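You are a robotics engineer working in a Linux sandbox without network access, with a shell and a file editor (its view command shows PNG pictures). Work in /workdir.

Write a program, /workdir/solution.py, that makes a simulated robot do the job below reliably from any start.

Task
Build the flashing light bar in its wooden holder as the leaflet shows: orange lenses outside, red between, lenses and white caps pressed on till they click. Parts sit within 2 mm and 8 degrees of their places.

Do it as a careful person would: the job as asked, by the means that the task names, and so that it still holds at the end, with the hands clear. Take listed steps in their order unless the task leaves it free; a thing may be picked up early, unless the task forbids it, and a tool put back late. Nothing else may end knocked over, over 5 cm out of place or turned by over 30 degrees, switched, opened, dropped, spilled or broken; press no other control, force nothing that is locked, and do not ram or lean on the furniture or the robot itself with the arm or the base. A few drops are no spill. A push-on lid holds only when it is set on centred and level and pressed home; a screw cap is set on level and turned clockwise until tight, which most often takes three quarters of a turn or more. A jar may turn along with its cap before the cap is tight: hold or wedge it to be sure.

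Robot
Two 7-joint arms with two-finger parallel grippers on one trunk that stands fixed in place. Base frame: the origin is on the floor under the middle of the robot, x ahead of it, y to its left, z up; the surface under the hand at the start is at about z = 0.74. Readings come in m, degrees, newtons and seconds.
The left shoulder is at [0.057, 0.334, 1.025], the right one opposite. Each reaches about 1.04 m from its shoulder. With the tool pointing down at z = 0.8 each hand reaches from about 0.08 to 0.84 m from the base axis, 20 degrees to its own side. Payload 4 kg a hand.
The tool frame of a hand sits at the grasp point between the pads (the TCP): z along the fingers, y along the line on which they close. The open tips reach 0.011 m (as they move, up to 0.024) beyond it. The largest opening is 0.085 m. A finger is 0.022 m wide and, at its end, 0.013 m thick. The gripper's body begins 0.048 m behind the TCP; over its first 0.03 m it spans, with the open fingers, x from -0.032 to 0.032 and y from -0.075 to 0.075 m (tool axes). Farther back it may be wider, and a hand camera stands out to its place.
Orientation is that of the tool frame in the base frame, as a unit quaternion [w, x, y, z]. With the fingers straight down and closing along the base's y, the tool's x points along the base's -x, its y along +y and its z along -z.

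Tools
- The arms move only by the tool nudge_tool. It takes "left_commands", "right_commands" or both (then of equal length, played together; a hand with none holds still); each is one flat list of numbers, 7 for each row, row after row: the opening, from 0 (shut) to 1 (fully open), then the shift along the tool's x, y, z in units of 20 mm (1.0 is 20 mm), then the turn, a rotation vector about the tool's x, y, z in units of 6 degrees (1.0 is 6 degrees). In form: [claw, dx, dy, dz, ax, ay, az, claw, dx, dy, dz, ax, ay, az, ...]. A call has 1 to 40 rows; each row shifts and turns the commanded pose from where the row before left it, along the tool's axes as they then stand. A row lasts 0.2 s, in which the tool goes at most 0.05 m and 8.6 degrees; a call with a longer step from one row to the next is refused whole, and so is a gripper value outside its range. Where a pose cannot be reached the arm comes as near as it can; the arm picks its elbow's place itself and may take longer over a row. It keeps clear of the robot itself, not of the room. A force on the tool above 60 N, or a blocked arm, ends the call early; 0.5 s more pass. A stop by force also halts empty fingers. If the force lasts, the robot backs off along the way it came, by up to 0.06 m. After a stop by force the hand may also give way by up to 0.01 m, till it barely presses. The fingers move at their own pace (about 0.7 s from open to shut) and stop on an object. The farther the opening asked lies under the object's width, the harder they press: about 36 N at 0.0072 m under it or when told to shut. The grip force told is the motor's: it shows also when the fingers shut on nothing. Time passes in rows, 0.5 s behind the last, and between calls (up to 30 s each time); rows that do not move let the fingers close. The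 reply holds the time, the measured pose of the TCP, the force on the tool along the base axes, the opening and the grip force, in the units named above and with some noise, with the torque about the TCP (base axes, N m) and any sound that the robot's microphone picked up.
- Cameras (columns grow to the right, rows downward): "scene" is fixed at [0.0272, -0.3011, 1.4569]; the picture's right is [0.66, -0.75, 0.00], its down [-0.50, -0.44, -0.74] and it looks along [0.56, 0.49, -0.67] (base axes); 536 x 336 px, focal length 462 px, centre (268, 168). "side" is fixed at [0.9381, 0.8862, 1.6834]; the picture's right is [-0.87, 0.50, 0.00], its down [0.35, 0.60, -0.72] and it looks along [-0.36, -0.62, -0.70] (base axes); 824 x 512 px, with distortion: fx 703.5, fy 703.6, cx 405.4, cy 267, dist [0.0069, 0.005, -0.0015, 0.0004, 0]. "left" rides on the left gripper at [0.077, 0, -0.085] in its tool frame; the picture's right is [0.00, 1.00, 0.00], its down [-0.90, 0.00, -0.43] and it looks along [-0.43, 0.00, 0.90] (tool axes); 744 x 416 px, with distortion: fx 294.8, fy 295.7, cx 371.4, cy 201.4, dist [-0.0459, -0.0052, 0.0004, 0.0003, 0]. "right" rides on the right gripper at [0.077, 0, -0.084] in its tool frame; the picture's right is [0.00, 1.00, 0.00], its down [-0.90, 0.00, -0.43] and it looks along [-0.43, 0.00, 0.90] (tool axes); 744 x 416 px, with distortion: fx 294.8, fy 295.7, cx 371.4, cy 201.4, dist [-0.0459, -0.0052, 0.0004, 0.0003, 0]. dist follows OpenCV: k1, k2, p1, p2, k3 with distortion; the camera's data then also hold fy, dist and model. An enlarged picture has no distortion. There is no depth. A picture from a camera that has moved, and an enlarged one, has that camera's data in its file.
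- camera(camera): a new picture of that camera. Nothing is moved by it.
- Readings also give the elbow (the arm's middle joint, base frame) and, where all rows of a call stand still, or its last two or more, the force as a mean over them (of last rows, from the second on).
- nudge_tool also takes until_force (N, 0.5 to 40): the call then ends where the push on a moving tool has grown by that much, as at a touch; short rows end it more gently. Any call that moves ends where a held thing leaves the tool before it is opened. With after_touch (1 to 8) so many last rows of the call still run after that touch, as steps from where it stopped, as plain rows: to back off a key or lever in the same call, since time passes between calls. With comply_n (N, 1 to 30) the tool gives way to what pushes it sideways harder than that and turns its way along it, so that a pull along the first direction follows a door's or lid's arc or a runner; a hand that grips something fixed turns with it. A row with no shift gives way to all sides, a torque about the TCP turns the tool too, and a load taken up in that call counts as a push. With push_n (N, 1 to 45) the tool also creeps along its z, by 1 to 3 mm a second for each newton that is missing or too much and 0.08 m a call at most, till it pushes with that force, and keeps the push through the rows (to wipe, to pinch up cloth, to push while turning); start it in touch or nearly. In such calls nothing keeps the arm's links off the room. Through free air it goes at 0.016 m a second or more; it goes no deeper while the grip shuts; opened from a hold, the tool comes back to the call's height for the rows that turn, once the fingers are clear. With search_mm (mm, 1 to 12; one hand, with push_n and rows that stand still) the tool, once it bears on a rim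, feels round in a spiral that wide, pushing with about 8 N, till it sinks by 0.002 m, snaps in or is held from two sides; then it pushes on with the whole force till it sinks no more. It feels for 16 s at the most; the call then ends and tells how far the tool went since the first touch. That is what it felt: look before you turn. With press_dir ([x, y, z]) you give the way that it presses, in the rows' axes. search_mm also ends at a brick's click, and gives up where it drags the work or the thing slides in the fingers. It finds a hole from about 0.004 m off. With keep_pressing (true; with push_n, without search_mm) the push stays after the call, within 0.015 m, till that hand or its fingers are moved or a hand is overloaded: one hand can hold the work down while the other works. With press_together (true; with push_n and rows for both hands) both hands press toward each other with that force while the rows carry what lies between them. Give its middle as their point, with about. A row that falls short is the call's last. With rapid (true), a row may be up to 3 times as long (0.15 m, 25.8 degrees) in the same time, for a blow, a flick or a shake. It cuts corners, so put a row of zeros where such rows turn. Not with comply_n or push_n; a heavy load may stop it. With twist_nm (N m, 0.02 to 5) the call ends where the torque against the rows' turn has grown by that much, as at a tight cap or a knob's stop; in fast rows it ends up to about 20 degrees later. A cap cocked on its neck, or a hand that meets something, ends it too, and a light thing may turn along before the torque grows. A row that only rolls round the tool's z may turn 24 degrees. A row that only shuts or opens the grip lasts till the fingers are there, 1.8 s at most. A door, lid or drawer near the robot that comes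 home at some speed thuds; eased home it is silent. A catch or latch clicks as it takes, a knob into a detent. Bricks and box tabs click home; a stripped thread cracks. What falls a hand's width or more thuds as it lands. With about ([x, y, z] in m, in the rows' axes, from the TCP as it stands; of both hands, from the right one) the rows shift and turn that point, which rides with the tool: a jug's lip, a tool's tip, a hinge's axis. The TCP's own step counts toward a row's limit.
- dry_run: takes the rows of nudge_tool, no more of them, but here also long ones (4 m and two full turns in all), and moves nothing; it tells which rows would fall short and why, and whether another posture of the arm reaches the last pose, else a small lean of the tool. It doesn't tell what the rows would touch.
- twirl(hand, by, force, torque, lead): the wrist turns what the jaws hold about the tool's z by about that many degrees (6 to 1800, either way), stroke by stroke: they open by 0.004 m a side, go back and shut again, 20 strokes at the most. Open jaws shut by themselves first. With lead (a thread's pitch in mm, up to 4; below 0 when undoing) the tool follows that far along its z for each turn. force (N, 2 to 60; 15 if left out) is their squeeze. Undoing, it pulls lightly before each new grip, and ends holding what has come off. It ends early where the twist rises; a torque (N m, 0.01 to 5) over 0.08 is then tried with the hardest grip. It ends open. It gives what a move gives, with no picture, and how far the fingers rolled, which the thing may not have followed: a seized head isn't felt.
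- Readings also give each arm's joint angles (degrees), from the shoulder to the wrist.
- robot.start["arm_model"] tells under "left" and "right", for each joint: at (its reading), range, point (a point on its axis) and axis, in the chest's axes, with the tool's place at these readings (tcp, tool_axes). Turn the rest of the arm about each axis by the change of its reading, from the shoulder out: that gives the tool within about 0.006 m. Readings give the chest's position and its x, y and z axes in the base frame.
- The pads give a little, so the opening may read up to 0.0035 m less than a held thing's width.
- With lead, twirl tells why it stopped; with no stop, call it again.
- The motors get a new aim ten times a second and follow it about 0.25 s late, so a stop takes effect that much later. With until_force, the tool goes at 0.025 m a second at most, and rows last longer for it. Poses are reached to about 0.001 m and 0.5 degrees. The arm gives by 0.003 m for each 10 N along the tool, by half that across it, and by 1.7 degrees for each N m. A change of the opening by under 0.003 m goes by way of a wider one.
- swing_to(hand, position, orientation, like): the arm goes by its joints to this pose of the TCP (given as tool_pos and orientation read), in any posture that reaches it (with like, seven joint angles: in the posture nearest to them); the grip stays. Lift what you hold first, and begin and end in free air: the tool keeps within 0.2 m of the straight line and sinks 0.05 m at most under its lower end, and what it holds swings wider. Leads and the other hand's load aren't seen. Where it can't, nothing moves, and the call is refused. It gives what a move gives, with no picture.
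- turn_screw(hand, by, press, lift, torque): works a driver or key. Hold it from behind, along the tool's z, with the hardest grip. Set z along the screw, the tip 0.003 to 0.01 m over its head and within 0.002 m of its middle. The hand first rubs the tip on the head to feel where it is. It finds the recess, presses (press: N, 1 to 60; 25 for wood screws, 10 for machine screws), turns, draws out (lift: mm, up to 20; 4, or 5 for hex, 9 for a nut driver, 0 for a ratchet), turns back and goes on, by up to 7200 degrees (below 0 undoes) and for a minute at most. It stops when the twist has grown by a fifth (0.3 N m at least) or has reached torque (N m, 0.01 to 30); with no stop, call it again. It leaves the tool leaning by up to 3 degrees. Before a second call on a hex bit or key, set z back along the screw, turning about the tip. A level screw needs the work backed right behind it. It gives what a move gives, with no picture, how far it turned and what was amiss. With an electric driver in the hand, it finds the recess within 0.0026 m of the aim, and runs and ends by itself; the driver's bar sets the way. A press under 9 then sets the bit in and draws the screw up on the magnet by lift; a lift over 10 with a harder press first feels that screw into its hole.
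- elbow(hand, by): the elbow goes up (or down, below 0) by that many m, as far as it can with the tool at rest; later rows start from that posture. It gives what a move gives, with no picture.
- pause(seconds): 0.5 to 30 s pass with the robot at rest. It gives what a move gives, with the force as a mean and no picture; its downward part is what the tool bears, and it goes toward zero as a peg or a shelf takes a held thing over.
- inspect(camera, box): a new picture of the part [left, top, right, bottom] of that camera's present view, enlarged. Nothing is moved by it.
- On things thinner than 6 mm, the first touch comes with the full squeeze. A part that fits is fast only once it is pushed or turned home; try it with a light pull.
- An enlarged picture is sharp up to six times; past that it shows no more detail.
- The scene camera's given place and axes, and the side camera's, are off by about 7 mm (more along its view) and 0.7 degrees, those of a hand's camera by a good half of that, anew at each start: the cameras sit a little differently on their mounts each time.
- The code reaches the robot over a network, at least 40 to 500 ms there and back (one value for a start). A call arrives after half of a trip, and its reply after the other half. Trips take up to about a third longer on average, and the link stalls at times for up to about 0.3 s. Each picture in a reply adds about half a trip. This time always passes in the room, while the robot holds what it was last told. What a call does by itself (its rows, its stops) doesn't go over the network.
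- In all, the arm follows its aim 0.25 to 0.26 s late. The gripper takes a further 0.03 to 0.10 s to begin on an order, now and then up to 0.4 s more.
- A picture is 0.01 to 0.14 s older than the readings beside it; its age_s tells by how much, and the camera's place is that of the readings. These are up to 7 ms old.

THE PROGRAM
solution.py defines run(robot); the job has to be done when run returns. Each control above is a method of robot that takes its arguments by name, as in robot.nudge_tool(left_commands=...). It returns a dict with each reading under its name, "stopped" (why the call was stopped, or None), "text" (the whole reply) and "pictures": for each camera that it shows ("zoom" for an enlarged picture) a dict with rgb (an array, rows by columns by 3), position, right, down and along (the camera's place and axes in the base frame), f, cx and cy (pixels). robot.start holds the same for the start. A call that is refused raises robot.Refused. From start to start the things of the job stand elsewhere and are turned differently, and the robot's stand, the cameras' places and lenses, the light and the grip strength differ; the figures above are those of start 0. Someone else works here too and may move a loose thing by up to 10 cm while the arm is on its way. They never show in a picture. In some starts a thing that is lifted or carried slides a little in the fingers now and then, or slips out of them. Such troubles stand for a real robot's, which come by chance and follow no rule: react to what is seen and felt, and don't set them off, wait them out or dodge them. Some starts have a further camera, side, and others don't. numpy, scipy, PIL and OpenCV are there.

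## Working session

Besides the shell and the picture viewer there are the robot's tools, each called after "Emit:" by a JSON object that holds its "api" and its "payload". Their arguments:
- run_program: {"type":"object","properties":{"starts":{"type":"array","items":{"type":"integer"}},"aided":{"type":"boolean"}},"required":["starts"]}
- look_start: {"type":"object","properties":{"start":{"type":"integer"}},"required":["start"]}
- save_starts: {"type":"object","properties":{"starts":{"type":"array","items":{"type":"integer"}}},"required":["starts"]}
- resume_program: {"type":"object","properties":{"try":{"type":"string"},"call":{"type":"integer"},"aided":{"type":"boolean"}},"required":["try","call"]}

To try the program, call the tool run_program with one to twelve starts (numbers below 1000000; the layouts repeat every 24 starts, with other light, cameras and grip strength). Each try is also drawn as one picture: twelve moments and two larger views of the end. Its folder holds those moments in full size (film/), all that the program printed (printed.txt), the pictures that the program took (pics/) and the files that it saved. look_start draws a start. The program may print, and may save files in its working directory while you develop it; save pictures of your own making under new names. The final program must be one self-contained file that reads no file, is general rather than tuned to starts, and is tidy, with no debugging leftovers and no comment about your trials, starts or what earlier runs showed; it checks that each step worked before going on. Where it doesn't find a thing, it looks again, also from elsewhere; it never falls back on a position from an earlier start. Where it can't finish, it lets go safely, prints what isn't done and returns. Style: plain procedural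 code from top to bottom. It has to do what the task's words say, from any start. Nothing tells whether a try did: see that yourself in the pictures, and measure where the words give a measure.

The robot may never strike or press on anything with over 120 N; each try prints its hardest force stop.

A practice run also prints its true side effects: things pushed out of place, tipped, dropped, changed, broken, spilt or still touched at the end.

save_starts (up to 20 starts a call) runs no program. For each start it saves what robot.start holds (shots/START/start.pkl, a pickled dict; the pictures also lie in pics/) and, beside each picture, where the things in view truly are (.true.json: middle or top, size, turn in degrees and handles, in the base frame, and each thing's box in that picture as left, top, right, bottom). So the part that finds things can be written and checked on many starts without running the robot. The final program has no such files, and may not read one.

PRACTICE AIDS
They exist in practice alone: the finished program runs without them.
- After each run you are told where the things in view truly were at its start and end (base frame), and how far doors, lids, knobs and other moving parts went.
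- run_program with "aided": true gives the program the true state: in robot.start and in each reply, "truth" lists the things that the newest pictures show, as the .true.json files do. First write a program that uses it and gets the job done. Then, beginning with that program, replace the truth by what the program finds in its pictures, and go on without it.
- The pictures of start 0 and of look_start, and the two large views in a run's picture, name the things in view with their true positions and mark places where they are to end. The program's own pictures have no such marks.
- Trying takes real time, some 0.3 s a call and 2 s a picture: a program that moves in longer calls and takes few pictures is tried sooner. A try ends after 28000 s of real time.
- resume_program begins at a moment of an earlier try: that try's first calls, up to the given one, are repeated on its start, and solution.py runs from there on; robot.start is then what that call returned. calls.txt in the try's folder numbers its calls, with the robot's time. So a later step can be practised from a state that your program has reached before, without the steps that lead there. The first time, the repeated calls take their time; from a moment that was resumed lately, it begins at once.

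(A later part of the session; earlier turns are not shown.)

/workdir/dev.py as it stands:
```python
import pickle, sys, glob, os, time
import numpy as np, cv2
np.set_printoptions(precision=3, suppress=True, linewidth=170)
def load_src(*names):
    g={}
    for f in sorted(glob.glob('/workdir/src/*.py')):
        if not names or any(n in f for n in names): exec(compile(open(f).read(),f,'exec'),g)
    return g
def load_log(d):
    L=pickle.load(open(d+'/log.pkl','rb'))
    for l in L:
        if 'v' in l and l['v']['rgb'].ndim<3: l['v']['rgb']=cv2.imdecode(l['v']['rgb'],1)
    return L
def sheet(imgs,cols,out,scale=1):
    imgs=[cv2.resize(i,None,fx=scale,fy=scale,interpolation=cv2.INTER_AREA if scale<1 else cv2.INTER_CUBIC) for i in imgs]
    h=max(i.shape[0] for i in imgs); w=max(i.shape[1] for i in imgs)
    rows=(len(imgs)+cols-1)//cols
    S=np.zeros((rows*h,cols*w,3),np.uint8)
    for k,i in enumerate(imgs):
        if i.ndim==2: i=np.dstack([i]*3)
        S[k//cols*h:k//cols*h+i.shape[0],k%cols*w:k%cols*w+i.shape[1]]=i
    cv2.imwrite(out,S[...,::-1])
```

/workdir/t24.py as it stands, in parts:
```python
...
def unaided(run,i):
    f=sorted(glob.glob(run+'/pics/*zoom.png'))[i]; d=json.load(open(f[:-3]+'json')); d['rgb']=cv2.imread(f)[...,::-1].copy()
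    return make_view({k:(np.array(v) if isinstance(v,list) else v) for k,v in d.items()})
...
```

View /workdir/tmp/a.png

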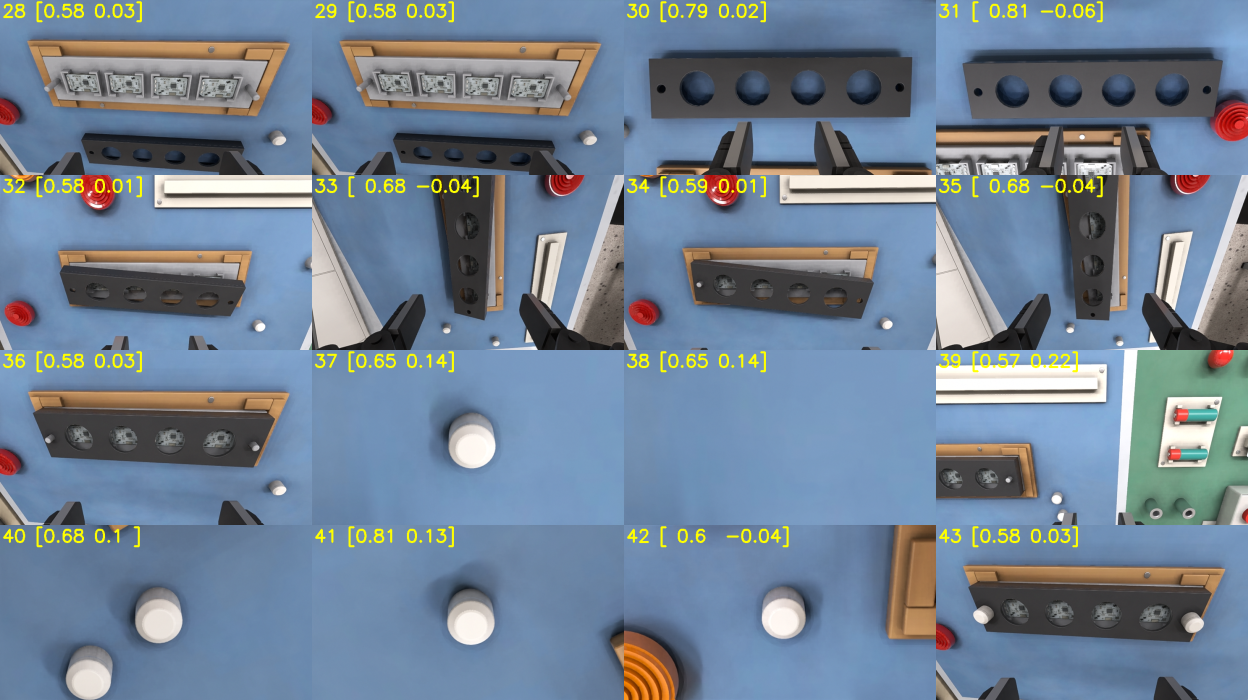

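Emit:
{"api": "run_program", "payload": {"starts": [480,481,482,483,484,485,486,487,488,489,490,500]}}

```text
start 480: the program ran to its end; ended at 534 s after 246 calls; force stops 0; side effects: none; picture: runs/058_start480/film.png
truly, at the start (base frame, m): flasher unit middle [0.513, -0.011, 0.743], turned 75.0 degrees; flasher unit middle [0.511, 0.308, 0.743], turned 83.0 degrees; flasher unit middle [0.579, 0.31, 0.743], turned -54.0 degrees; flasher unit middle [0.689, 0.218, 0.743], turned -155.0 degrees; black front cover middle [0.674, 0.064, 0.748], turned 83.0 degrees; white post cap middle [0.519, 0.255, 0.747], turned -63.0 degrees; white post cap middle [0.552, 0.267, 0.747], turned -91.0 degrees; orange lens middle [0.461, -0.085, 0.75], turned -69.0 degrees; red lens middle [0.436, 0.006, 0.75], turned -78.0 degrees; red lens middle [0.638, -0.157, 0.75], turned -105.0 degrees; orange lens middle [0.541, -0.137, 0.75], turned -85.0 degrees; teal round cell middle [0.5, 0.395, 0.751], turned -90.0 degrees; teal round cell middle [0.55, 0.395, 0.751], turned -90.0 degrees; red signal lamp middle [0.44, 0.41, 0.752], turned -89.0 degrees; spacer sleeve middle [0.63, 0.358, 0.756], turned -90.0 degrees; green signal lamp middle [0.44, 0.46, 0.752], turned -85.0 degrees
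truly, at the end (base frame, m): flasher unit middle [0.576, -0.017, 0.757], turned -90.0 degrees; flasher unit middle [0.575, 0.031, 0.757], turned -90.0 degrees; flasher unit middle [0.576, 0.126, 0.757], turned -90.0 degrees; flasher unit middle [0.576, 0.078, 0.757], turned -90.0 degrees; black front cover middle [0.576, 0.054, 0.762], turned 90.0 degrees; white post cap middle [0.576, 0.157, 0.777], turned -78.0 degrees; white post cap middle [0.576, -0.049, 0.777], turned -92.0 degrees; orange lens middle [0.576, 0.126, 0.774], turned -67.0 degrees; red lens middle [0.576, 0.078, 0.774], turned -135.0 degrees; red lens middle [0.576, 0.03, 0.774], turned -108.0 degrees; orange lens middle [0.576, -0.018, 0.774], turned -88.0 degrees; red signal lamp middle [0.44, 0.41, 0.752], turned -89.0 degrees; yellow t-shirt middle [0.529, -0.375, 0.778]; green signal lamp middle [0.44, 0.46, 0.752], turned -85.0 degrees; blue relay middle [0.447, 0.512, 0.758], turned -95.0 degrees; teal round cell middle [0.5, 0.395, 0.751], turned -90.0 degrees
Trouble: the flasher is not where it was seen
The light bar is built.

start 481: the program ran to its end; ended at 678 s after 317 calls; force stops 0; side effects: none; picture: runs/058_start481/film.png
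truly, at the start (base frame, m): flasher unit middle [0.539, 0.255, 0.743], turned 26.0 degrees; flasher unit middle [0.851, 0.136, 0.743], turned -32.0 degrees; flasher unit middle [0.523, 0.209, 0.743], turned 5.0 degrees; flasher unit middle [0.52, -0.007, 0.743], turned 136.0 degrees; black front cover middle [0.826, -0.095, 0.748], turned -82.0 degrees; white post cap middle [0.738, 0.08, 0.747], turned -61.0 degrees; white post cap middle [0.757, 0.12, 0.747], turned -129.0 degrees; orange lens middle [0.558, -0.186, 0.75], turned -96.0 degrees; red lens middle [0.573, -0.122, 0.75], turned 62.0 degrees; red lens middle [0.705, -0.209, 0.75], turned -86.0 degrees; orange lens middle [0.551, -0.266, 0.75], turned -79.0 degrees; red signal lamp middle [0.54, 0.31, 0.752], turned -89.0 degrees; green signal lamp middle [0.54, 0.36, 0.752], turned -85.0 degrees; teal round cell middle [0.6, 0.295, 0.751], turned -90.0 degrees; blue relay middle [0.547, 0.412, 0.758], turned -95.0 degrees; teal round cell middle [0.65, 0.295, 0.751], turned -90.0 degrees
truly, at the end (base frame, m): flasher unit middle [0.675, 0.027, 0.757], turned -90.0 degrees; flasher unit middle [0.676, -0.021, 0.757], turned -90.0 degrees; flasher unit middle [0.675, -0.117, 0.757], turned -90.0 degrees; flasher unit middle [0.676, -0.07, 0.757], turned -90.0 degrees; black front cover middle [0.676, -0.046, 0.762], turned -90.0 degrees; white post cap middle [0.676, 0.058, 0.777], turned -62.0 degrees; white post cap middle [0.676, -0.148, 0.777], turned -70.0 degrees; orange lens middle [0.676, 0.026, 0.774], turned -98.0 degrees; red lens middle [0.676, -0.07, 0.774], turned 62.0 degrees; red lens middle [0.676, -0.022, 0.774], turned -80.0 degrees; orange lens middle [0.675, -0.118, 0.774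], turned -81.0 degrees; blue relay middle [0.547, 0.412, 0.758], turned -95.0 degrees; yellow fuse carrier middle [0.547, 0.46, 0.752], turned -86.0 degrees; green signal lamp middle [0.54, 0.36, 0.752], turned -85.0 degrees; brown probe block middle [0.547, 0.505, 0.752], turned -92.0 degrees; red signal lamp middle [0.54, 0.31, 0.752], turned -89.0 degrees
Trouble: the flasher is not where it was seen
The light bar is built.

start 482: the program ran to its end; ended at 566 s after 244 calls; force stops 0; side effects: none; picture: runs/058_start482/film.png
truly, at the start (base frame, m): flasher unit middle [0.518, 0.27, 0.755], turned 34.0 degrees; flasher unit middle [0.681, 0.264, 0.743], turned -14.0 degrees; flasher unit middle [0.765, 0.257, 0.743], turned 37.0 degrees; flasher unit middle [0.589, 0.365, 0.743], turned -176.0 degrees; black front cover middle [0.749, 0.082, 0.748], turned 82.0 degrees; white post cap middle [0.588, 0.325, 0.747], turned -56.0 degrees; white post cap middle [0.63, 0.268, 0.747], turned -79.0 degrees; orange lens middle [0.515, -0.041, 0.75], turned -75.0 degrees; red lens middle [0.505, 0.038, 0.75], turned 67.0 degrees; red lens middle [0.696, -0.079, 0.75], turned 133.0 degrees; orange lens middle [0.484, -0.111, 0.75], turned -64.0 degrees; red signal lamp middle [0.49, 0.46, 0.752], turned -89.0 degrees; teal round cell middle [0.55, 0.445, 0.751], turned -90.0 degrees; green signal lamp middle [0.49, 0.51, 0.752], turned -85.0 degrees; teal round cell middle [0.6, 0.445, 0.751], turned -90.0 degrees; blue relay middle [0.497, 0.562, 0.758], turned -95.0 degrees
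truly, at the end (base frame, m): flasher unit middle [0.625, 0.081, 0.757], turned -90.0 degrees; flasher unit middle [0.625, 0.178, 0.757], turned -90.0 degrees; flasher unit middle [0.625, 0.033, 0.757], turned -90.0 degrees; flasher unit middle [0.625, 0.13, 0.757], turned -90.0 degrees; black front cover middle [0.625, 0.106, 0.762], turned 91.0 degrees; white post cap middle [0.625, 0.208, 0.777], turned -58.0 degrees; white post cap middle [0.626, 0.002, 0.777], turned -76.0 degrees; orange lens middle [0.625, 0.178, 0.774], turned -77.0 degrees; red lens middle [0.625, 0.13, 0.774], turned 70.0 degrees; red lens middle [0.626, 0.082, 0.774], turned 134.0 degrees; orange lens middle [0.626, 0.034, 0.774], turned -45.0 degrees; red signal lamp middle [0.49, 0.46, 0.752], turned -89.0 degrees; green signal lamp middle [0.49, 0.51, 0.752], turned -85.0 degrees; teal round cell middle [0.55, 0.445, 0.751], turned -90.0 degrees; yellow t-shirt middle [0.579, -0.325, 0.778]; blue relay middle [0.497, 0.562, 0.758], turned -95.0 degrees
Trouble: the flasher sits askew in the fingers
The light bar is built.

start 483: the program ran to its end; ended at 470 s after 221 calls; force stops 0; side effects: none; picture: runs/058_start483/film.png
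truly, at the start (base frame, m): flasher unit middle [0.66, 0.309, 0.743], turned 148.0 degrees; flasher unit middle [0.548, 0.121, 0.743], turned -180.0 degrees; flasher unit middle [0.487, 0.352, 0.743], turned -161.0 degrees; flasher unit middle [0.739, 0.169, 0.743], turned 11.0 degrees; black front cover middle [0.712, 0.013, 0.748], turned -93.0 degrees; white post cap middle [0.596, 0.277, 0.747], turned -102.0 degrees; white post cap middle [0.687, 0.182, 0.747], turned -79.0 degrees; orange lens middle [0.519, -0.065, 0.75], turned -106.0 degrees; red lens middle [0.512, 0.005, 0.75], turned -78.0 degrees; red lens middle [0.696, -0.162, 0.75], turned -66.0 degrees; orange lens middle [0.596, -0.149, 0.75], turned -89.0 degrees; red signal lamp middle [0.49, 0.41, 0.752], turned -89.0 degrees; teal round cell middle [0.55, 0.395, 0.751], turned -90.0 degrees; green signal lamp middle [0.49, 0.46, 0.752], turned -85.0 degrees; blue relay middle [0.497, 0.512, 0.758], turned -95.0 degrees; teal round cell middle [0.6, 0.395, 0.751], turned -90.0 degrees
truly, at the end (base frame, m): flasher unit middle [0.625, 0.031, 0.757], turned -90.0 degrees; flasher unit middle [0.626, -0.017, 0.757], turned -90.0 degrees; flasher unit middle [0.625, 0.127, 0.757], turned -90.0 degrees; flasher unit middle [0.625, 0.079, 0.757], turned -90.0 degrees; black front cover middle [0.626, 0.055, 0.762], turned -90.0 degrees; white post cap middle [0.626, 0.158, 0.777], turned -102.0 degrees; white post cap middle [0.625, -0.048, 0.777], turned -154.0 degrees; orange lens middle [0.626, 0.127, 0.774], turned -105.0 degrees; red lens middle [0.626, 0.079, 0.774], turned -75.0 degrees; red lens middle [0.626, 0.031, 0.774], turned -63.0 degrees; orange lens middle [0.626, -0.017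, 0.774], turned -93.0 degrees; red signal lamp middle [0.49, 0.41, 0.752], turned -89.0 degrees; green signal lamp middle [0.49, 0.46, 0.752], turned -85.0 degrees; blue relay middle [0.497, 0.512, 0.758], turned -95.0 degrees; yellow t-shirt middle [0.579, -0.375, 0.778]; teal round cell middle [0.55, 0.395, 0.751], turned -90.0 degrees
The light bar is built.

start 484: the program ran to its end; ended at 586 s after 267 calls; force stops 0; side effects: none; picture: runs/058_start484/film.png
truly, at the start (base frame, m): flasher unit middle [0.74, 0.177, 0.743], turned 24.0 degrees; flasher unit middle [0.586, 0.251, 0.743], turned 156.0 degrees; flasher unit middle [0.539, 0.142, 0.746], turned 64.0 degrees; flasher unit middle [0.661, 0.269, 0.743], turned -129.0 degrees; black front cover middle [0.74, 0.023, 0.748], turned -85.0 degrees; white post cap middle [0.581, 0.301, 0.747], turned -81.0 degrees; white post cap middle [0.759, 0.315, 0.747], turned 55.0 degrees; orange lens middle [0.528, -0.032, 0.75], turned -114.0 degrees; red lens middle [0.529, 0.057, 0.75], turned -78.0 degrees; red lens middle [0.61, -0.097, 0.75], turned -91.0 degrees; orange lens middle [0.49, -0.11, 0.75], turned -95.0 degrees; yellow t-shirt middle [0.579, -0.325, 0.778]; red signal lamp middle [0.49, 0.46, 0.752], turned -89.0 degrees; teal round cell middle [0.551, 0.445, 0.751], turned -90.0 degrees; teal round cell middle [0.6, 0.445, 0.751], turned -90.0 degrees; grey basket middle [0.67, -0.33, 0.77], turned -90.0 degrees
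truly, at the end (base frame, m): flasher unit middle [0.625, 0.176, 0.757], turned -90.0 degrees; flasher unit middle [0.626, 0.128, 0.757], turned -90.0 degrees; flasher unit middle [0.626, 0.033, 0.757], turned -90.0 degrees; flasher unit middle [0.626, 0.081, 0.757], turned -90.0 degrees; black front cover middle [0.626, 0.105, 0.762], turned -90.0 degrees; white post cap middle [0.626, 0.208, 0.777], turned -81.0 degrees; white post cap middle [0.626, 0.002, 0.777], turned 56.0 degrees; orange lens middle [0.626, 0.177, 0.774], turned -115.0 degrees; red lens middle [0.626, 0.129, 0.774], turned -75.0 degrees; red lens middle [0.626, 0.081, 0.774], turned -89.0 degrees; orange lens middle [0.626, 0.033, 0.774], turned -128.0 degrees; red signal lamp middle [0.49, 0.46, 0.752], turned -89.0 degrees; green signal lamp middle [0.49, 0.51, 0.752], turned -85.0 degrees; teal round cell middle [0.551, 0.445, 0.751], turned -90.0 degrees; yellow t-shirt middle [0.579, -0.325, 0.778]; blue relay middle [0.497, 0.562, 0.758], turned -95.0 degrees
Trouble: the flasher sits askew in the fingers
The light bar is built.

start 485: the program ran to its end; ended at 703 s after 291 calls; force stops 0; side effects: none; picture: runs/058_start485/film.png
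truly, at the start (base frame, m): flasher unit middle [0.422, 0.167, 0.743], turned 149.0 degrees; flasher unit middle [0.476, 0.281, 0.752], turned 136.0 degrees; flasher unit middle [0.47, 0.097, 0.745], turned -167.0 degrees; flasher unit middle [0.689, 0.197, 0.743], turned 119.0 degrees; black front cover middle [0.669, 0.039, 0.748], turned -94.0 degrees; white post cap middle [0.562, 0.299, 0.747], turned 172.0 degrees; white post cap middle [0.707, 0.269, 0.747], turned -107.0 degrees; orange lens middle [0.484, -0.046, 0.75], turned -85.0 degrees; red lens middle [0.436, 0.046, 0.75], turned -91.0 degrees; red lens middle [0.589, -0.101, 0.75], turned 146.0 degrees; orange lens middle [0.427, -0.064, 0.75], turned -87.0 degrees; spacer sleeve middle [0.63, 0.408, 0.756], turned -90.0 degrees; teal round cell middle [0.55, 0.445, 0.751], turned -90.0 degrees; teal round cell middle [0.5, 0.445, 0.751], turned -90.0 degrees; spacer sleeve middle [0.63, 0.455, 0.756], turned -90.0 degrees; red signal lamp middle [0.44, 0.46, 0.752], turned -89.0 degrees
truly, at the end (base frame, m): flasher unit middle [0.575, 0.129, 0.757], turned -90.0 degrees; flasher unit middle [0.575, 0.081, 0.757], turned -90.0 degrees; flasher unit middle [0.575, 0.033, 0.757], turned -90.0 degrees; flasher unit middle [0.575, 0.177, 0.757], turned -90.0 degrees; black front cover middle [0.575, 0.105, 0.762], turned -90.0 degrees; white post cap middle [0.576, 0.208, 0.777], turned 173.0 degrees; white post cap middle [0.575, 0.002, 0.777], turned -107.0 degrees; orange lens middle [0.576, 0.177, 0.774], turned -86.0 degrees; red lens middle [0.576, 0.129, 0.774], turned -154.0 degrees; red lens middle [0.575, 0.081, 0.774], turned 146.0 degrees; orange lens middle [0.575, 0.033, 0.774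], turned -15.0 degrees; red signal lamp middle [0.44, 0.46, 0.752], turned -89.0 degrees; yellow t-shirt middle [0.529, -0.325, 0.778]; teal round cell middle [0.5, 0.445, 0.751], turned -90.0 degrees; green signal lamp middle [0.44, 0.51, 0.752], turned -85.0 degrees; blue relay middle [0.447, 0.562, 0.758], turned -95.0 degrees
Trouble: the flasher is not where it was seen
Trouble: the fingers did not close on the flasher as they should
The light bar is built.

start 486: the program ran to its end; ended at 509 s after 248 calls; force stops 0; side effects: none; picture: runs/058_start486/film.png
truly, at the start (base frame, m): flasher unit middle [0.563, -0.017, 0.743], turned -24.0 degrees; flasher unit middle [0.59, 0.137, 0.743], turned -42.0 degrees; flasher unit middle [0.757, 0.117, 0.743], turned 54.0 degrees; flasher unit middle [0.489, 0.174, 0.743], turned -145.0 degrees; black front cover middle [0.743, -0.105, 0.748], turned -88.0 degrees; white post cap middle [0.711, 0.119, 0.747], turned -55.0 degrees; white post cap middle [0.59, 0.073, 0.747], turned -89.0 degrees; orange lens middle [0.504, -0.195, 0.75], turned -104.0 degrees; red lens middle [0.519, -0.112, 0.75], turned -119.0 degrees; red lens middle [0.671, -0.298, 0.75], turned 155.0 degrees; orange lens middle [0.556, -0.304, 0.75], turned -119.0 degrees; red signal lamp middle [0.49, 0.26, 0.752], turned -89.0 degrees; teal round cell middle [0.55, 0.245, 0.751], turned -90.0 degrees; teal round cell middle [0.6, 0.245, 0.751], turned -90.0 degrees; green signal lamp middle [0.49, 0.31, 0.752], turned -85.0 degrees; spacer sleeve middle [0.68, 0.208, 0.756], turned -90.0 degrees
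truly, at the end (base frame, m): flasher unit middle [0.626, -0.167, 0.757], turned -90.0 degrees; flasher unit middle [0.625, -0.07, 0.757], turned -90.0 degrees; flasher unit middle [0.625, -0.119, 0.757], turned -90.0 degrees; flasher unit middle [0.625, -0.023, 0.757], turned -90.0 degrees; black front cover middle [0.626, -0.096, 0.762], turned -90.0 degrees; white post cap middle [0.625, 0.008, 0.777], turned -54.0 degrees; white post cap middle [0.625, -0.198, 0.777], turned -89.0 degrees; orange lens middle [0.626, -0.168, 0.774], turned -100.0 degrees; red lens middle [0.626, -0.12, 0.774], turned -119.0 degrees; red lens middle [0.625, -0.072, 0.774], turned 153.0 degrees; orange lens middle [0.625, -0.024, 0.774], turned -127.0 degrees; blue relay middle [0.497, 0.362, 0.758], turned -95.0 degrees; yellow fuse carrier middle [0.497, 0.41, 0.752], turned -86.0 degrees; brown probe block middle [0.497, 0.455, 0.752], turned -92.0 degrees; green signal lamp middle [0.49, 0.31, 0.752], turned -85.0 degrees; sample strip middle [0.585, 0.385, 0.755], turned -90.0 degrees
Trouble: the orange lens is not where it was seen
The light bar is built.

start 487: the program ran to its end; ended at 640 s after 293 calls; force stops 0; side effects: none; picture: runs/058_start487/film.png
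truly, at the start (base frame, m): flasher unit middle [0.606, 0.36, 0.743], turned -37.0 degrees; flasher unit middle [0.602, 0.013, 0.743], turned -69.0 degrees; flasher unit middle [0.506, 0.269, 0.743], turned 158.0 degrees; flasher unit middle [0.631, 0.311, 0.743], turned 14.0 degrees; black front cover middle [0.772, 0.075, 0.748], turned 81.0 degrees; white post cap middle [0.774, 0.292, 0.747], turned -67.0 degrees; white post cap middle [0.774, 0.223, 0.747], turned -105.0 degrees; orange lens middle [0.535, -0.024, 0.75], turned -89.0 degrees; red lens middle [0.553, 0.072, 0.75], turned -101.0 degrees; red lens middle [0.659, -0.111, 0.75], turned -115.0 degrees; orange lens middle [0.582, -0.088, 0.75], turned -114.0 degrees; red signal lamp middle [0.54, 0.46, 0.752], turned -89.0 degrees; green signal lamp middle [0.54, 0.51, 0.752], turned -85.0 degrees; teal round cell middle [0.601, 0.445, 0.751], turned -90.0 degrees; blue relay middle [0.547, 0.562, 0.758], turned -95.0 degrees; teal round cell middle [0.65, 0.445, 0.751], turned -90.0 degrees
truly, at the end (base frame, m): flasher unit middle [0.675, 0.177, 0.757], turned -90.0 degrees; flasher unit middle [0.675, 0.129, 0.757], turned -90.0 degrees; flasher unit middle [0.676, 0.032, 0.757], turned -90.0 degrees; flasher unit middle [0.675, 0.081, 0.757], turned -90.0 degrees; black front cover middle [0.675, 0.105, 0.762], turned 90.0 degrees; white post cap middle [0.675, 0.208, 0.777], turned -66.0 degrees; white post cap middle [0.676, 0.002, 0.777], turned -105.0 degrees; orange lens middle [0.675, 0.177, 0.774], turned -150.0 degrees; red lens middle [0.675, 0.129, 0.774], turned -101.0 degrees; red lens middle [0.675, 0.081, 0.774], turned -116.0 degrees; orange lens middle [0.676, 0.033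, 0.774], turned -117.0 degrees; red signal lamp middle [0.54, 0.46, 0.752], turned -89.0 degrees; green signal lamp middle [0.54, 0.51, 0.752], turned -85.0 degrees; teal round cell middle [0.601, 0.445, 0.751], turned -90.0 degrees; blue relay middle [0.547, 0.562, 0.758], turned -95.0 degrees; yellow t-shirt middle [0.629, -0.325, 0.778]
Trouble: the flasher slipped out of the fingers
The light bar is built.

start 488: the program ran to its end; ended at 512 s after 249 calls; force stops 0; side effects: none; picture: runs/058_start488/film.png
truly, at the start (base frame, m): flasher unit middle [0.505, 0.128, 0.753], turned -8.0 degrees; flasher unit middle [0.651, 0.166, 0.743], turned 95.0 degrees; flasher unit middle [0.455, 0.025, 0.743], turned -19.0 degrees; flasher unit middle [0.73, 0.127, 0.743], turned -178.0 degrees; black front cover middle [0.75, -0.091, 0.748], turned -110.0 degrees; white post cap middle [0.75, 0.083, 0.747], turned -122.0 degrees; white post cap middle [0.587, 0.141, 0.747], turned -60.0 degrees; orange lens middle [0.483, -0.181, 0.75], turned -94.0 degrees; red lens middle [0.541, -0.097, 0.75], turned -30.0 degrees; red lens middle [0.628, -0.252, 0.75], turned 121.0 degrees; orange lens middle [0.512, -0.26, 0.75], turned -102.0 degrees; red signal lamp middle [0.49, 0.31, 0.752], turned -89.0 degrees; teal round cell middle [0.55, 0.295, 0.751], turned -90.0 degrees; teal round cell middle [0.6, 0.295, 0.751], turned -90.0 degrees; green signal lamp middle [0.49, 0.36, 0.752], turned -85.0 degrees; spacer sleeve middle [0.68, 0.258, 0.756], turned -90.0 degrees
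truly, at the end (base frame, m): flasher unit middle [0.626, -0.117, 0.757], turned -90.0 degrees; flasher unit middle [0.625, -0.021, 0.757], turned -90.0 degrees; flasher unit middle [0.626, -0.07, 0.757], turned -90.0 degrees; flasher unit middle [0.625, 0.027, 0.757], turned -90.0 degrees; black front cover middle [0.626, -0.045, 0.762], turned -90.0 degrees; white post cap middle [0.626, -0.148, 0.777], turned -121.0 degrees; white post cap middle [0.626, 0.058, 0.777], turned -61.0 degrees; orange lens middle [0.626, 0.027, 0.774], turned -21.0 degrees; red lens middle [0.626, -0.069, 0.774], turned -32.0 degrees; red lens middle [0.626, -0.021, 0.774], turned 121.0 degrees; orange lens middle [0.626, -0.117, 0.774], turned -102.0 degrees; blue relay middle [0.497, 0.412, 0.758], turned -95.0 degrees; yellow fuse carrier middle [0.497, 0.46, 0.752], turned -86.0 degrees; green signal lamp middle [0.49, 0.36, 0.752], turned -85.0 degrees; brown probe block middle [0.497, 0.505, 0.752], turned -92.0 degrees; red signal lamp middle [0.49, 0.31, 0.752], turned -89.0 degrees
The light bar is built.

start 489: the program ran to its end; ended at 614 s after 301 calls; force stops 0; side effects: none; picture: runs/058_start489/film.png
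truly, at the start (base frame, m): flasher unit middle [0.726, 0.15, 0.743], turned -4.0 degrees; flasher unit middle [0.592, 0.04, 0.745], turned -36.0 degrees; flasher unit middle [0.644, 0.24, 0.743], turned 33.0 degrees; flasher unit middle [0.692, 0.219, 0.743], turned -92.0 degrees; black front cover middle [0.821, 0.054, 0.748], turned -105.0 degrees; white post cap middle [0.616, 0.147, 0.747], turned -114.0 degrees; white post cap middle [0.656, 0.175, 0.747], turned -61.0 degrees; orange lens middle [0.561, -0.139, 0.75], turned -88.0 degrees; red lens middle [0.584, -0.039, 0.75], turned -97.0 degrees; red lens middle [0.717, -0.16, 0.75], turned -78.0 degrees; orange lens middle [0.55, -0.221, 0.75], turned -95.0 degrees; red signal lamp middle [0.54, 0.36, 0.752], turned -89.0 degrees; green signal lamp middle [0.54, 0.41, 0.752], turned -85.0 degrees; teal round cell middle [0.6, 0.345, 0.751], turned -90.0 degrees; blue relay middle [0.547, 0.462, 0.758], turned -95.0 degrees; teal round cell middle [0.65, 0.345, 0.751], turned -90.0 degrees
truly, at the end (base frame, m): flasher unit middle [0.675, -0.02, 0.757], turned -90.0 degrees; flasher unit middle [0.675, -0.068, 0.757], turned -90.0 degrees; flasher unit middle [0.675, 0.077, 0.757], turned -90.0 degrees; flasher unit middle [0.676, 0.029, 0.757], turned -90.0 degrees; black front cover middle [0.676, 0.005, 0.762], turned -90.0 degrees; white post cap middle [0.676, 0.107, 0.777], turned -114.0 degrees; white post cap middle [0.676, -0.099, 0.777], turned -45.0 degrees; orange lens middle [0.676, 0.077, 0.774], turned -90.0 degrees; red lens middle [0.676, -0.019, 0.774], turned -99.0 degrees; red lens middle [0.676, 0.029, 0.774], turned -72.0 degrees; orange lens middle [0.676, -0.067, 0.774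], turned -94.0 degrees; green signal lamp middle [0.54, 0.41, 0.752], turned -85.0 degrees; blue relay middle [0.547, 0.462, 0.758], turned -95.0 degrees; red signal lamp middle [0.54, 0.36, 0.752], turned -89.0 degrees; yellow fuse carrier middle [0.547, 0.51, 0.752], turned -86.0 degrees; yellow t-shirt middle [0.629, -0.425, 0.778]
Trouble: the cap is not where it was seen
The light bar is built.

start 490: the program ran to its end; ended at 539 s after 259 calls; force stops 0; side effects: none; picture: runs/058_start490/film.png
truly, at the start (base frame, m): flasher unit middle [0.406, 0.093, 0.743], turned 118.0 degrees; flasher unit middle [0.514, 0.301, 0.743], turned 26.0 degrees; flasher unit middle [0.443, 0.349, 0.743], turned -14.0 degrees; flasher unit middle [0.645, 0.219, 0.743], turned -117.0 degrees; black front cover middle [0.649, -0.074, 0.748], turned 93.0 degrees; white post cap middle [0.597, 0.234, 0.747], turned 133.0 degrees; white post cap middle [0.525, 0.285, 0.747], turned -59.0 degrees; orange lens middle [0.489, -0.088, 0.75], turned -89.0 degrees; red lens middle [0.47, -0.029, 0.75], turned -94.0 degrees; red lens middle [0.568, -0.15, 0.75], turned -135.0 degrees; orange lens middle [0.453, -0.162, 0.75], turned -74.0 degrees; yellow t-shirt middle [0.529, -0.375, 0.778]; grey basket middle [0.62, -0.38, 0.77], turned -90.0 degrees; teal round cell middle [0.5, 0.395, 0.751], turned -90.0 degrees; red signal lamp middle [0.44, 0.41, 0.752], turned -89.0 degrees; teal round cell middle [0.55, 0.395, 0.751], turned -90.0 degrees
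truly, at the end (base frame, m): flasher unit middle [0.576, 0.032, 0.757], turned -90.0 degrees; flasher unit middle [0.575, -0.016, 0.757], turned -90.0 degrees; flasher unit middle [0.575, 0.127, 0.757], turned -90.0 degrees; flasher unit middle [0.576, 0.079, 0.757], turned -90.0 degrees; black front cover middle [0.576, 0.056, 0.762], turned 90.0 degrees; white post cap middle [0.576, -0.048, 0.777], turned 133.0 degrees; white post cap middle [0.576, 0.158, 0.777], turned -59.0 degrees; orange lens middle [0.576, 0.128, 0.774], turned -94.0 degrees; red lens middle [0.576, 0.08, 0.774], turned -96.0 degrees; red lens middle [0.576, 0.032, 0.774], turned -136.0 degrees; orange lens middle [0.576, -0.016, 0.774], turned -74.0 degrees; red signal lamp middle [0.44, 0.41, 0.752], turned -89.0 degrees; yellow t-shirt middle [0.529, -0.375, 0.778]; green signal lamp middle [0.44, 0.46, 0.752], turned -85.0 degrees; teal round cell middle [0.5, 0.395, 0.751], turned -90.0 degrees; blue relay middle [0.447, 0.512, 0.758], turned -95.0 degrees
Trouble: the flasher sits askew in the fingers
The light bar is built.

start 500: the program ran to its end; ended at 621 s after 251 calls; force stops 0; side effects: none; picture: runs/058_start500/film.png
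truly, at the start (base frame, m): flasher unit middle [0.508, -0.098, 0.743], turned 19.0 degrees; flasher unit middle [0.579, 0.169, 0.743], turned 158.0 degrees; flasher unit middle [0.704, -0.002, 0.743], turned 72.0 degrees; flasher unit middle [0.673, 0.198, 0.743], turned 23.0 degrees; black front cover middle [0.676, -0.205, 0.748], turned 108.0 degrees; white post cap middle [0.555, 0.125, 0.747], turned -102.0 degrees; white post cap middle [0.691, 0.138, 0.747], turned -58.0 degrees; orange lens middle [0.452, -0.168, 0.75], turned 68.0 degrees; red lens middle [0.434, -0.073, 0.75], turned -111.0 degrees; red lens middle [0.559, -0.265, 0.75], turned -112.0 degrees; orange lens middle [0.47, -0.237, 0.75], turned 47.0 degrees; yellow t-shirt middle [0.529, -0.475, 0.778]; grey basket middle [0.62, -0.48, 0.77], turned -90.0 degrees; grey back plate middle [0.575, -0.045, 0.763], turned -90.0 degrees; teal round cell middle [0.5, 0.295, 0.751], turned -90.0 degrees; red signal lamp middle [0.44, 0.31, 0.752], turned -89.0 degrees
truly, at the end (base frame, m): flasher unit middle [0.576, 0.027, 0.757], turned -90.0 degrees; flasher unit middle [0.575, -0.069, 0.757], turned -89.0 degrees; flasher unit middle [0.575, -0.117, 0.757], turned -90.0 degrees; flasher unit middle [0.576, -0.021, 0.757], turned -90.0 degrees; black front cover middle [0.575, -0.044, 0.762], turned 90.0 degrees; white post cap middle [0.576, 0.058, 0.777], turned -101.0 degrees; white post cap middle [0.575, -0.148, 0.777], turned -73.0 degrees; orange lens middle [0.575, 0.028, 0.774], turned 64.0 degrees; red lens middle [0.575, -0.068, 0.774], turned -34.0 degrees; red lens middle [0.575, -0.02, 0.774], turned -113.0 degrees; orange lens middle [0.575, -0.116, 0.774], turned 47.0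 degrees; blue relay middle [0.447, 0.412, 0.758], turned -95.0 degrees; yellow fuse carrier middle [0.447, 0.46, 0.752], turned -86.0 degrees; green signal lamp middle [0.44, 0.36, 0.752], turned -85.0 degrees; yellow t-shirt middle [0.529, -0.475, 0.778]; brown probe block middle [0.447, 0.505, 0.752], turned -92.0 degrees
Trouble: the flasher sits askew in the fingers
The light bar is built.
```

```bash
cd /workdir && md5sum solution.py && cat > last.py <<'E'
from dev import *
ims=[]
for d in sorted(glob.glob('runs/%s_start*'%sys.argv[1])):
    im=cv2.imread(sorted(glob.glob(d+'/pics/*zoom.png'))[-1])[...,::-1].copy()
    cv2.putText(im,d[-3:],(5,40),0,1.4,(255,255,0),3); ims.append(im)
sheet(ims,3,'tmp/a.png',.56)
E
python last.py 058
```

```text
1debcaff285cbf5aee9c37d673d7851b  solution.py
```

View /workdir/tmp/a.png

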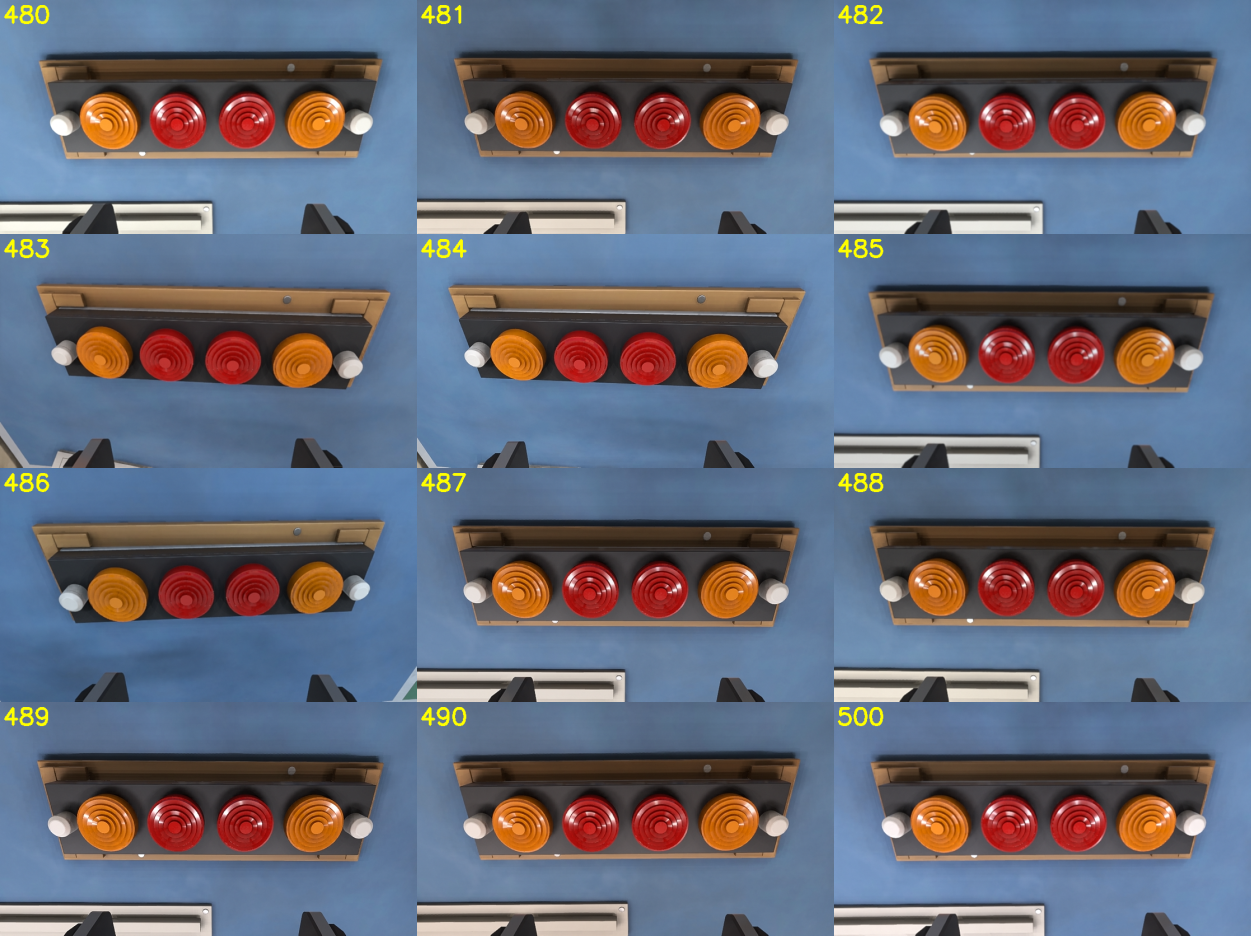

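```bash
cd /workdir; md5sum solution.py; wc -l solution.py; ls runs | tail -3; cat last.py
```

```text
1debcaff285cbf5aee9c37d673d7851b  solution.py
1630 solution.py
058_start489
058_start490
058_start500
from dev import *
ims=[]
for d in sorted(glob.glob('runs/%s_start*'%sys.argv[1])):
    im=cv2.imread(sorted(glob.glob(d+'/pics/*zoom.png'))[-1])[...,::-1].copy()
    cv2.putText(im,d[-3:],(5,40),0,1.4,(255,255,0),3); ims.append(im)
sheet(ims,3,'tmp/a.png',.56)
```

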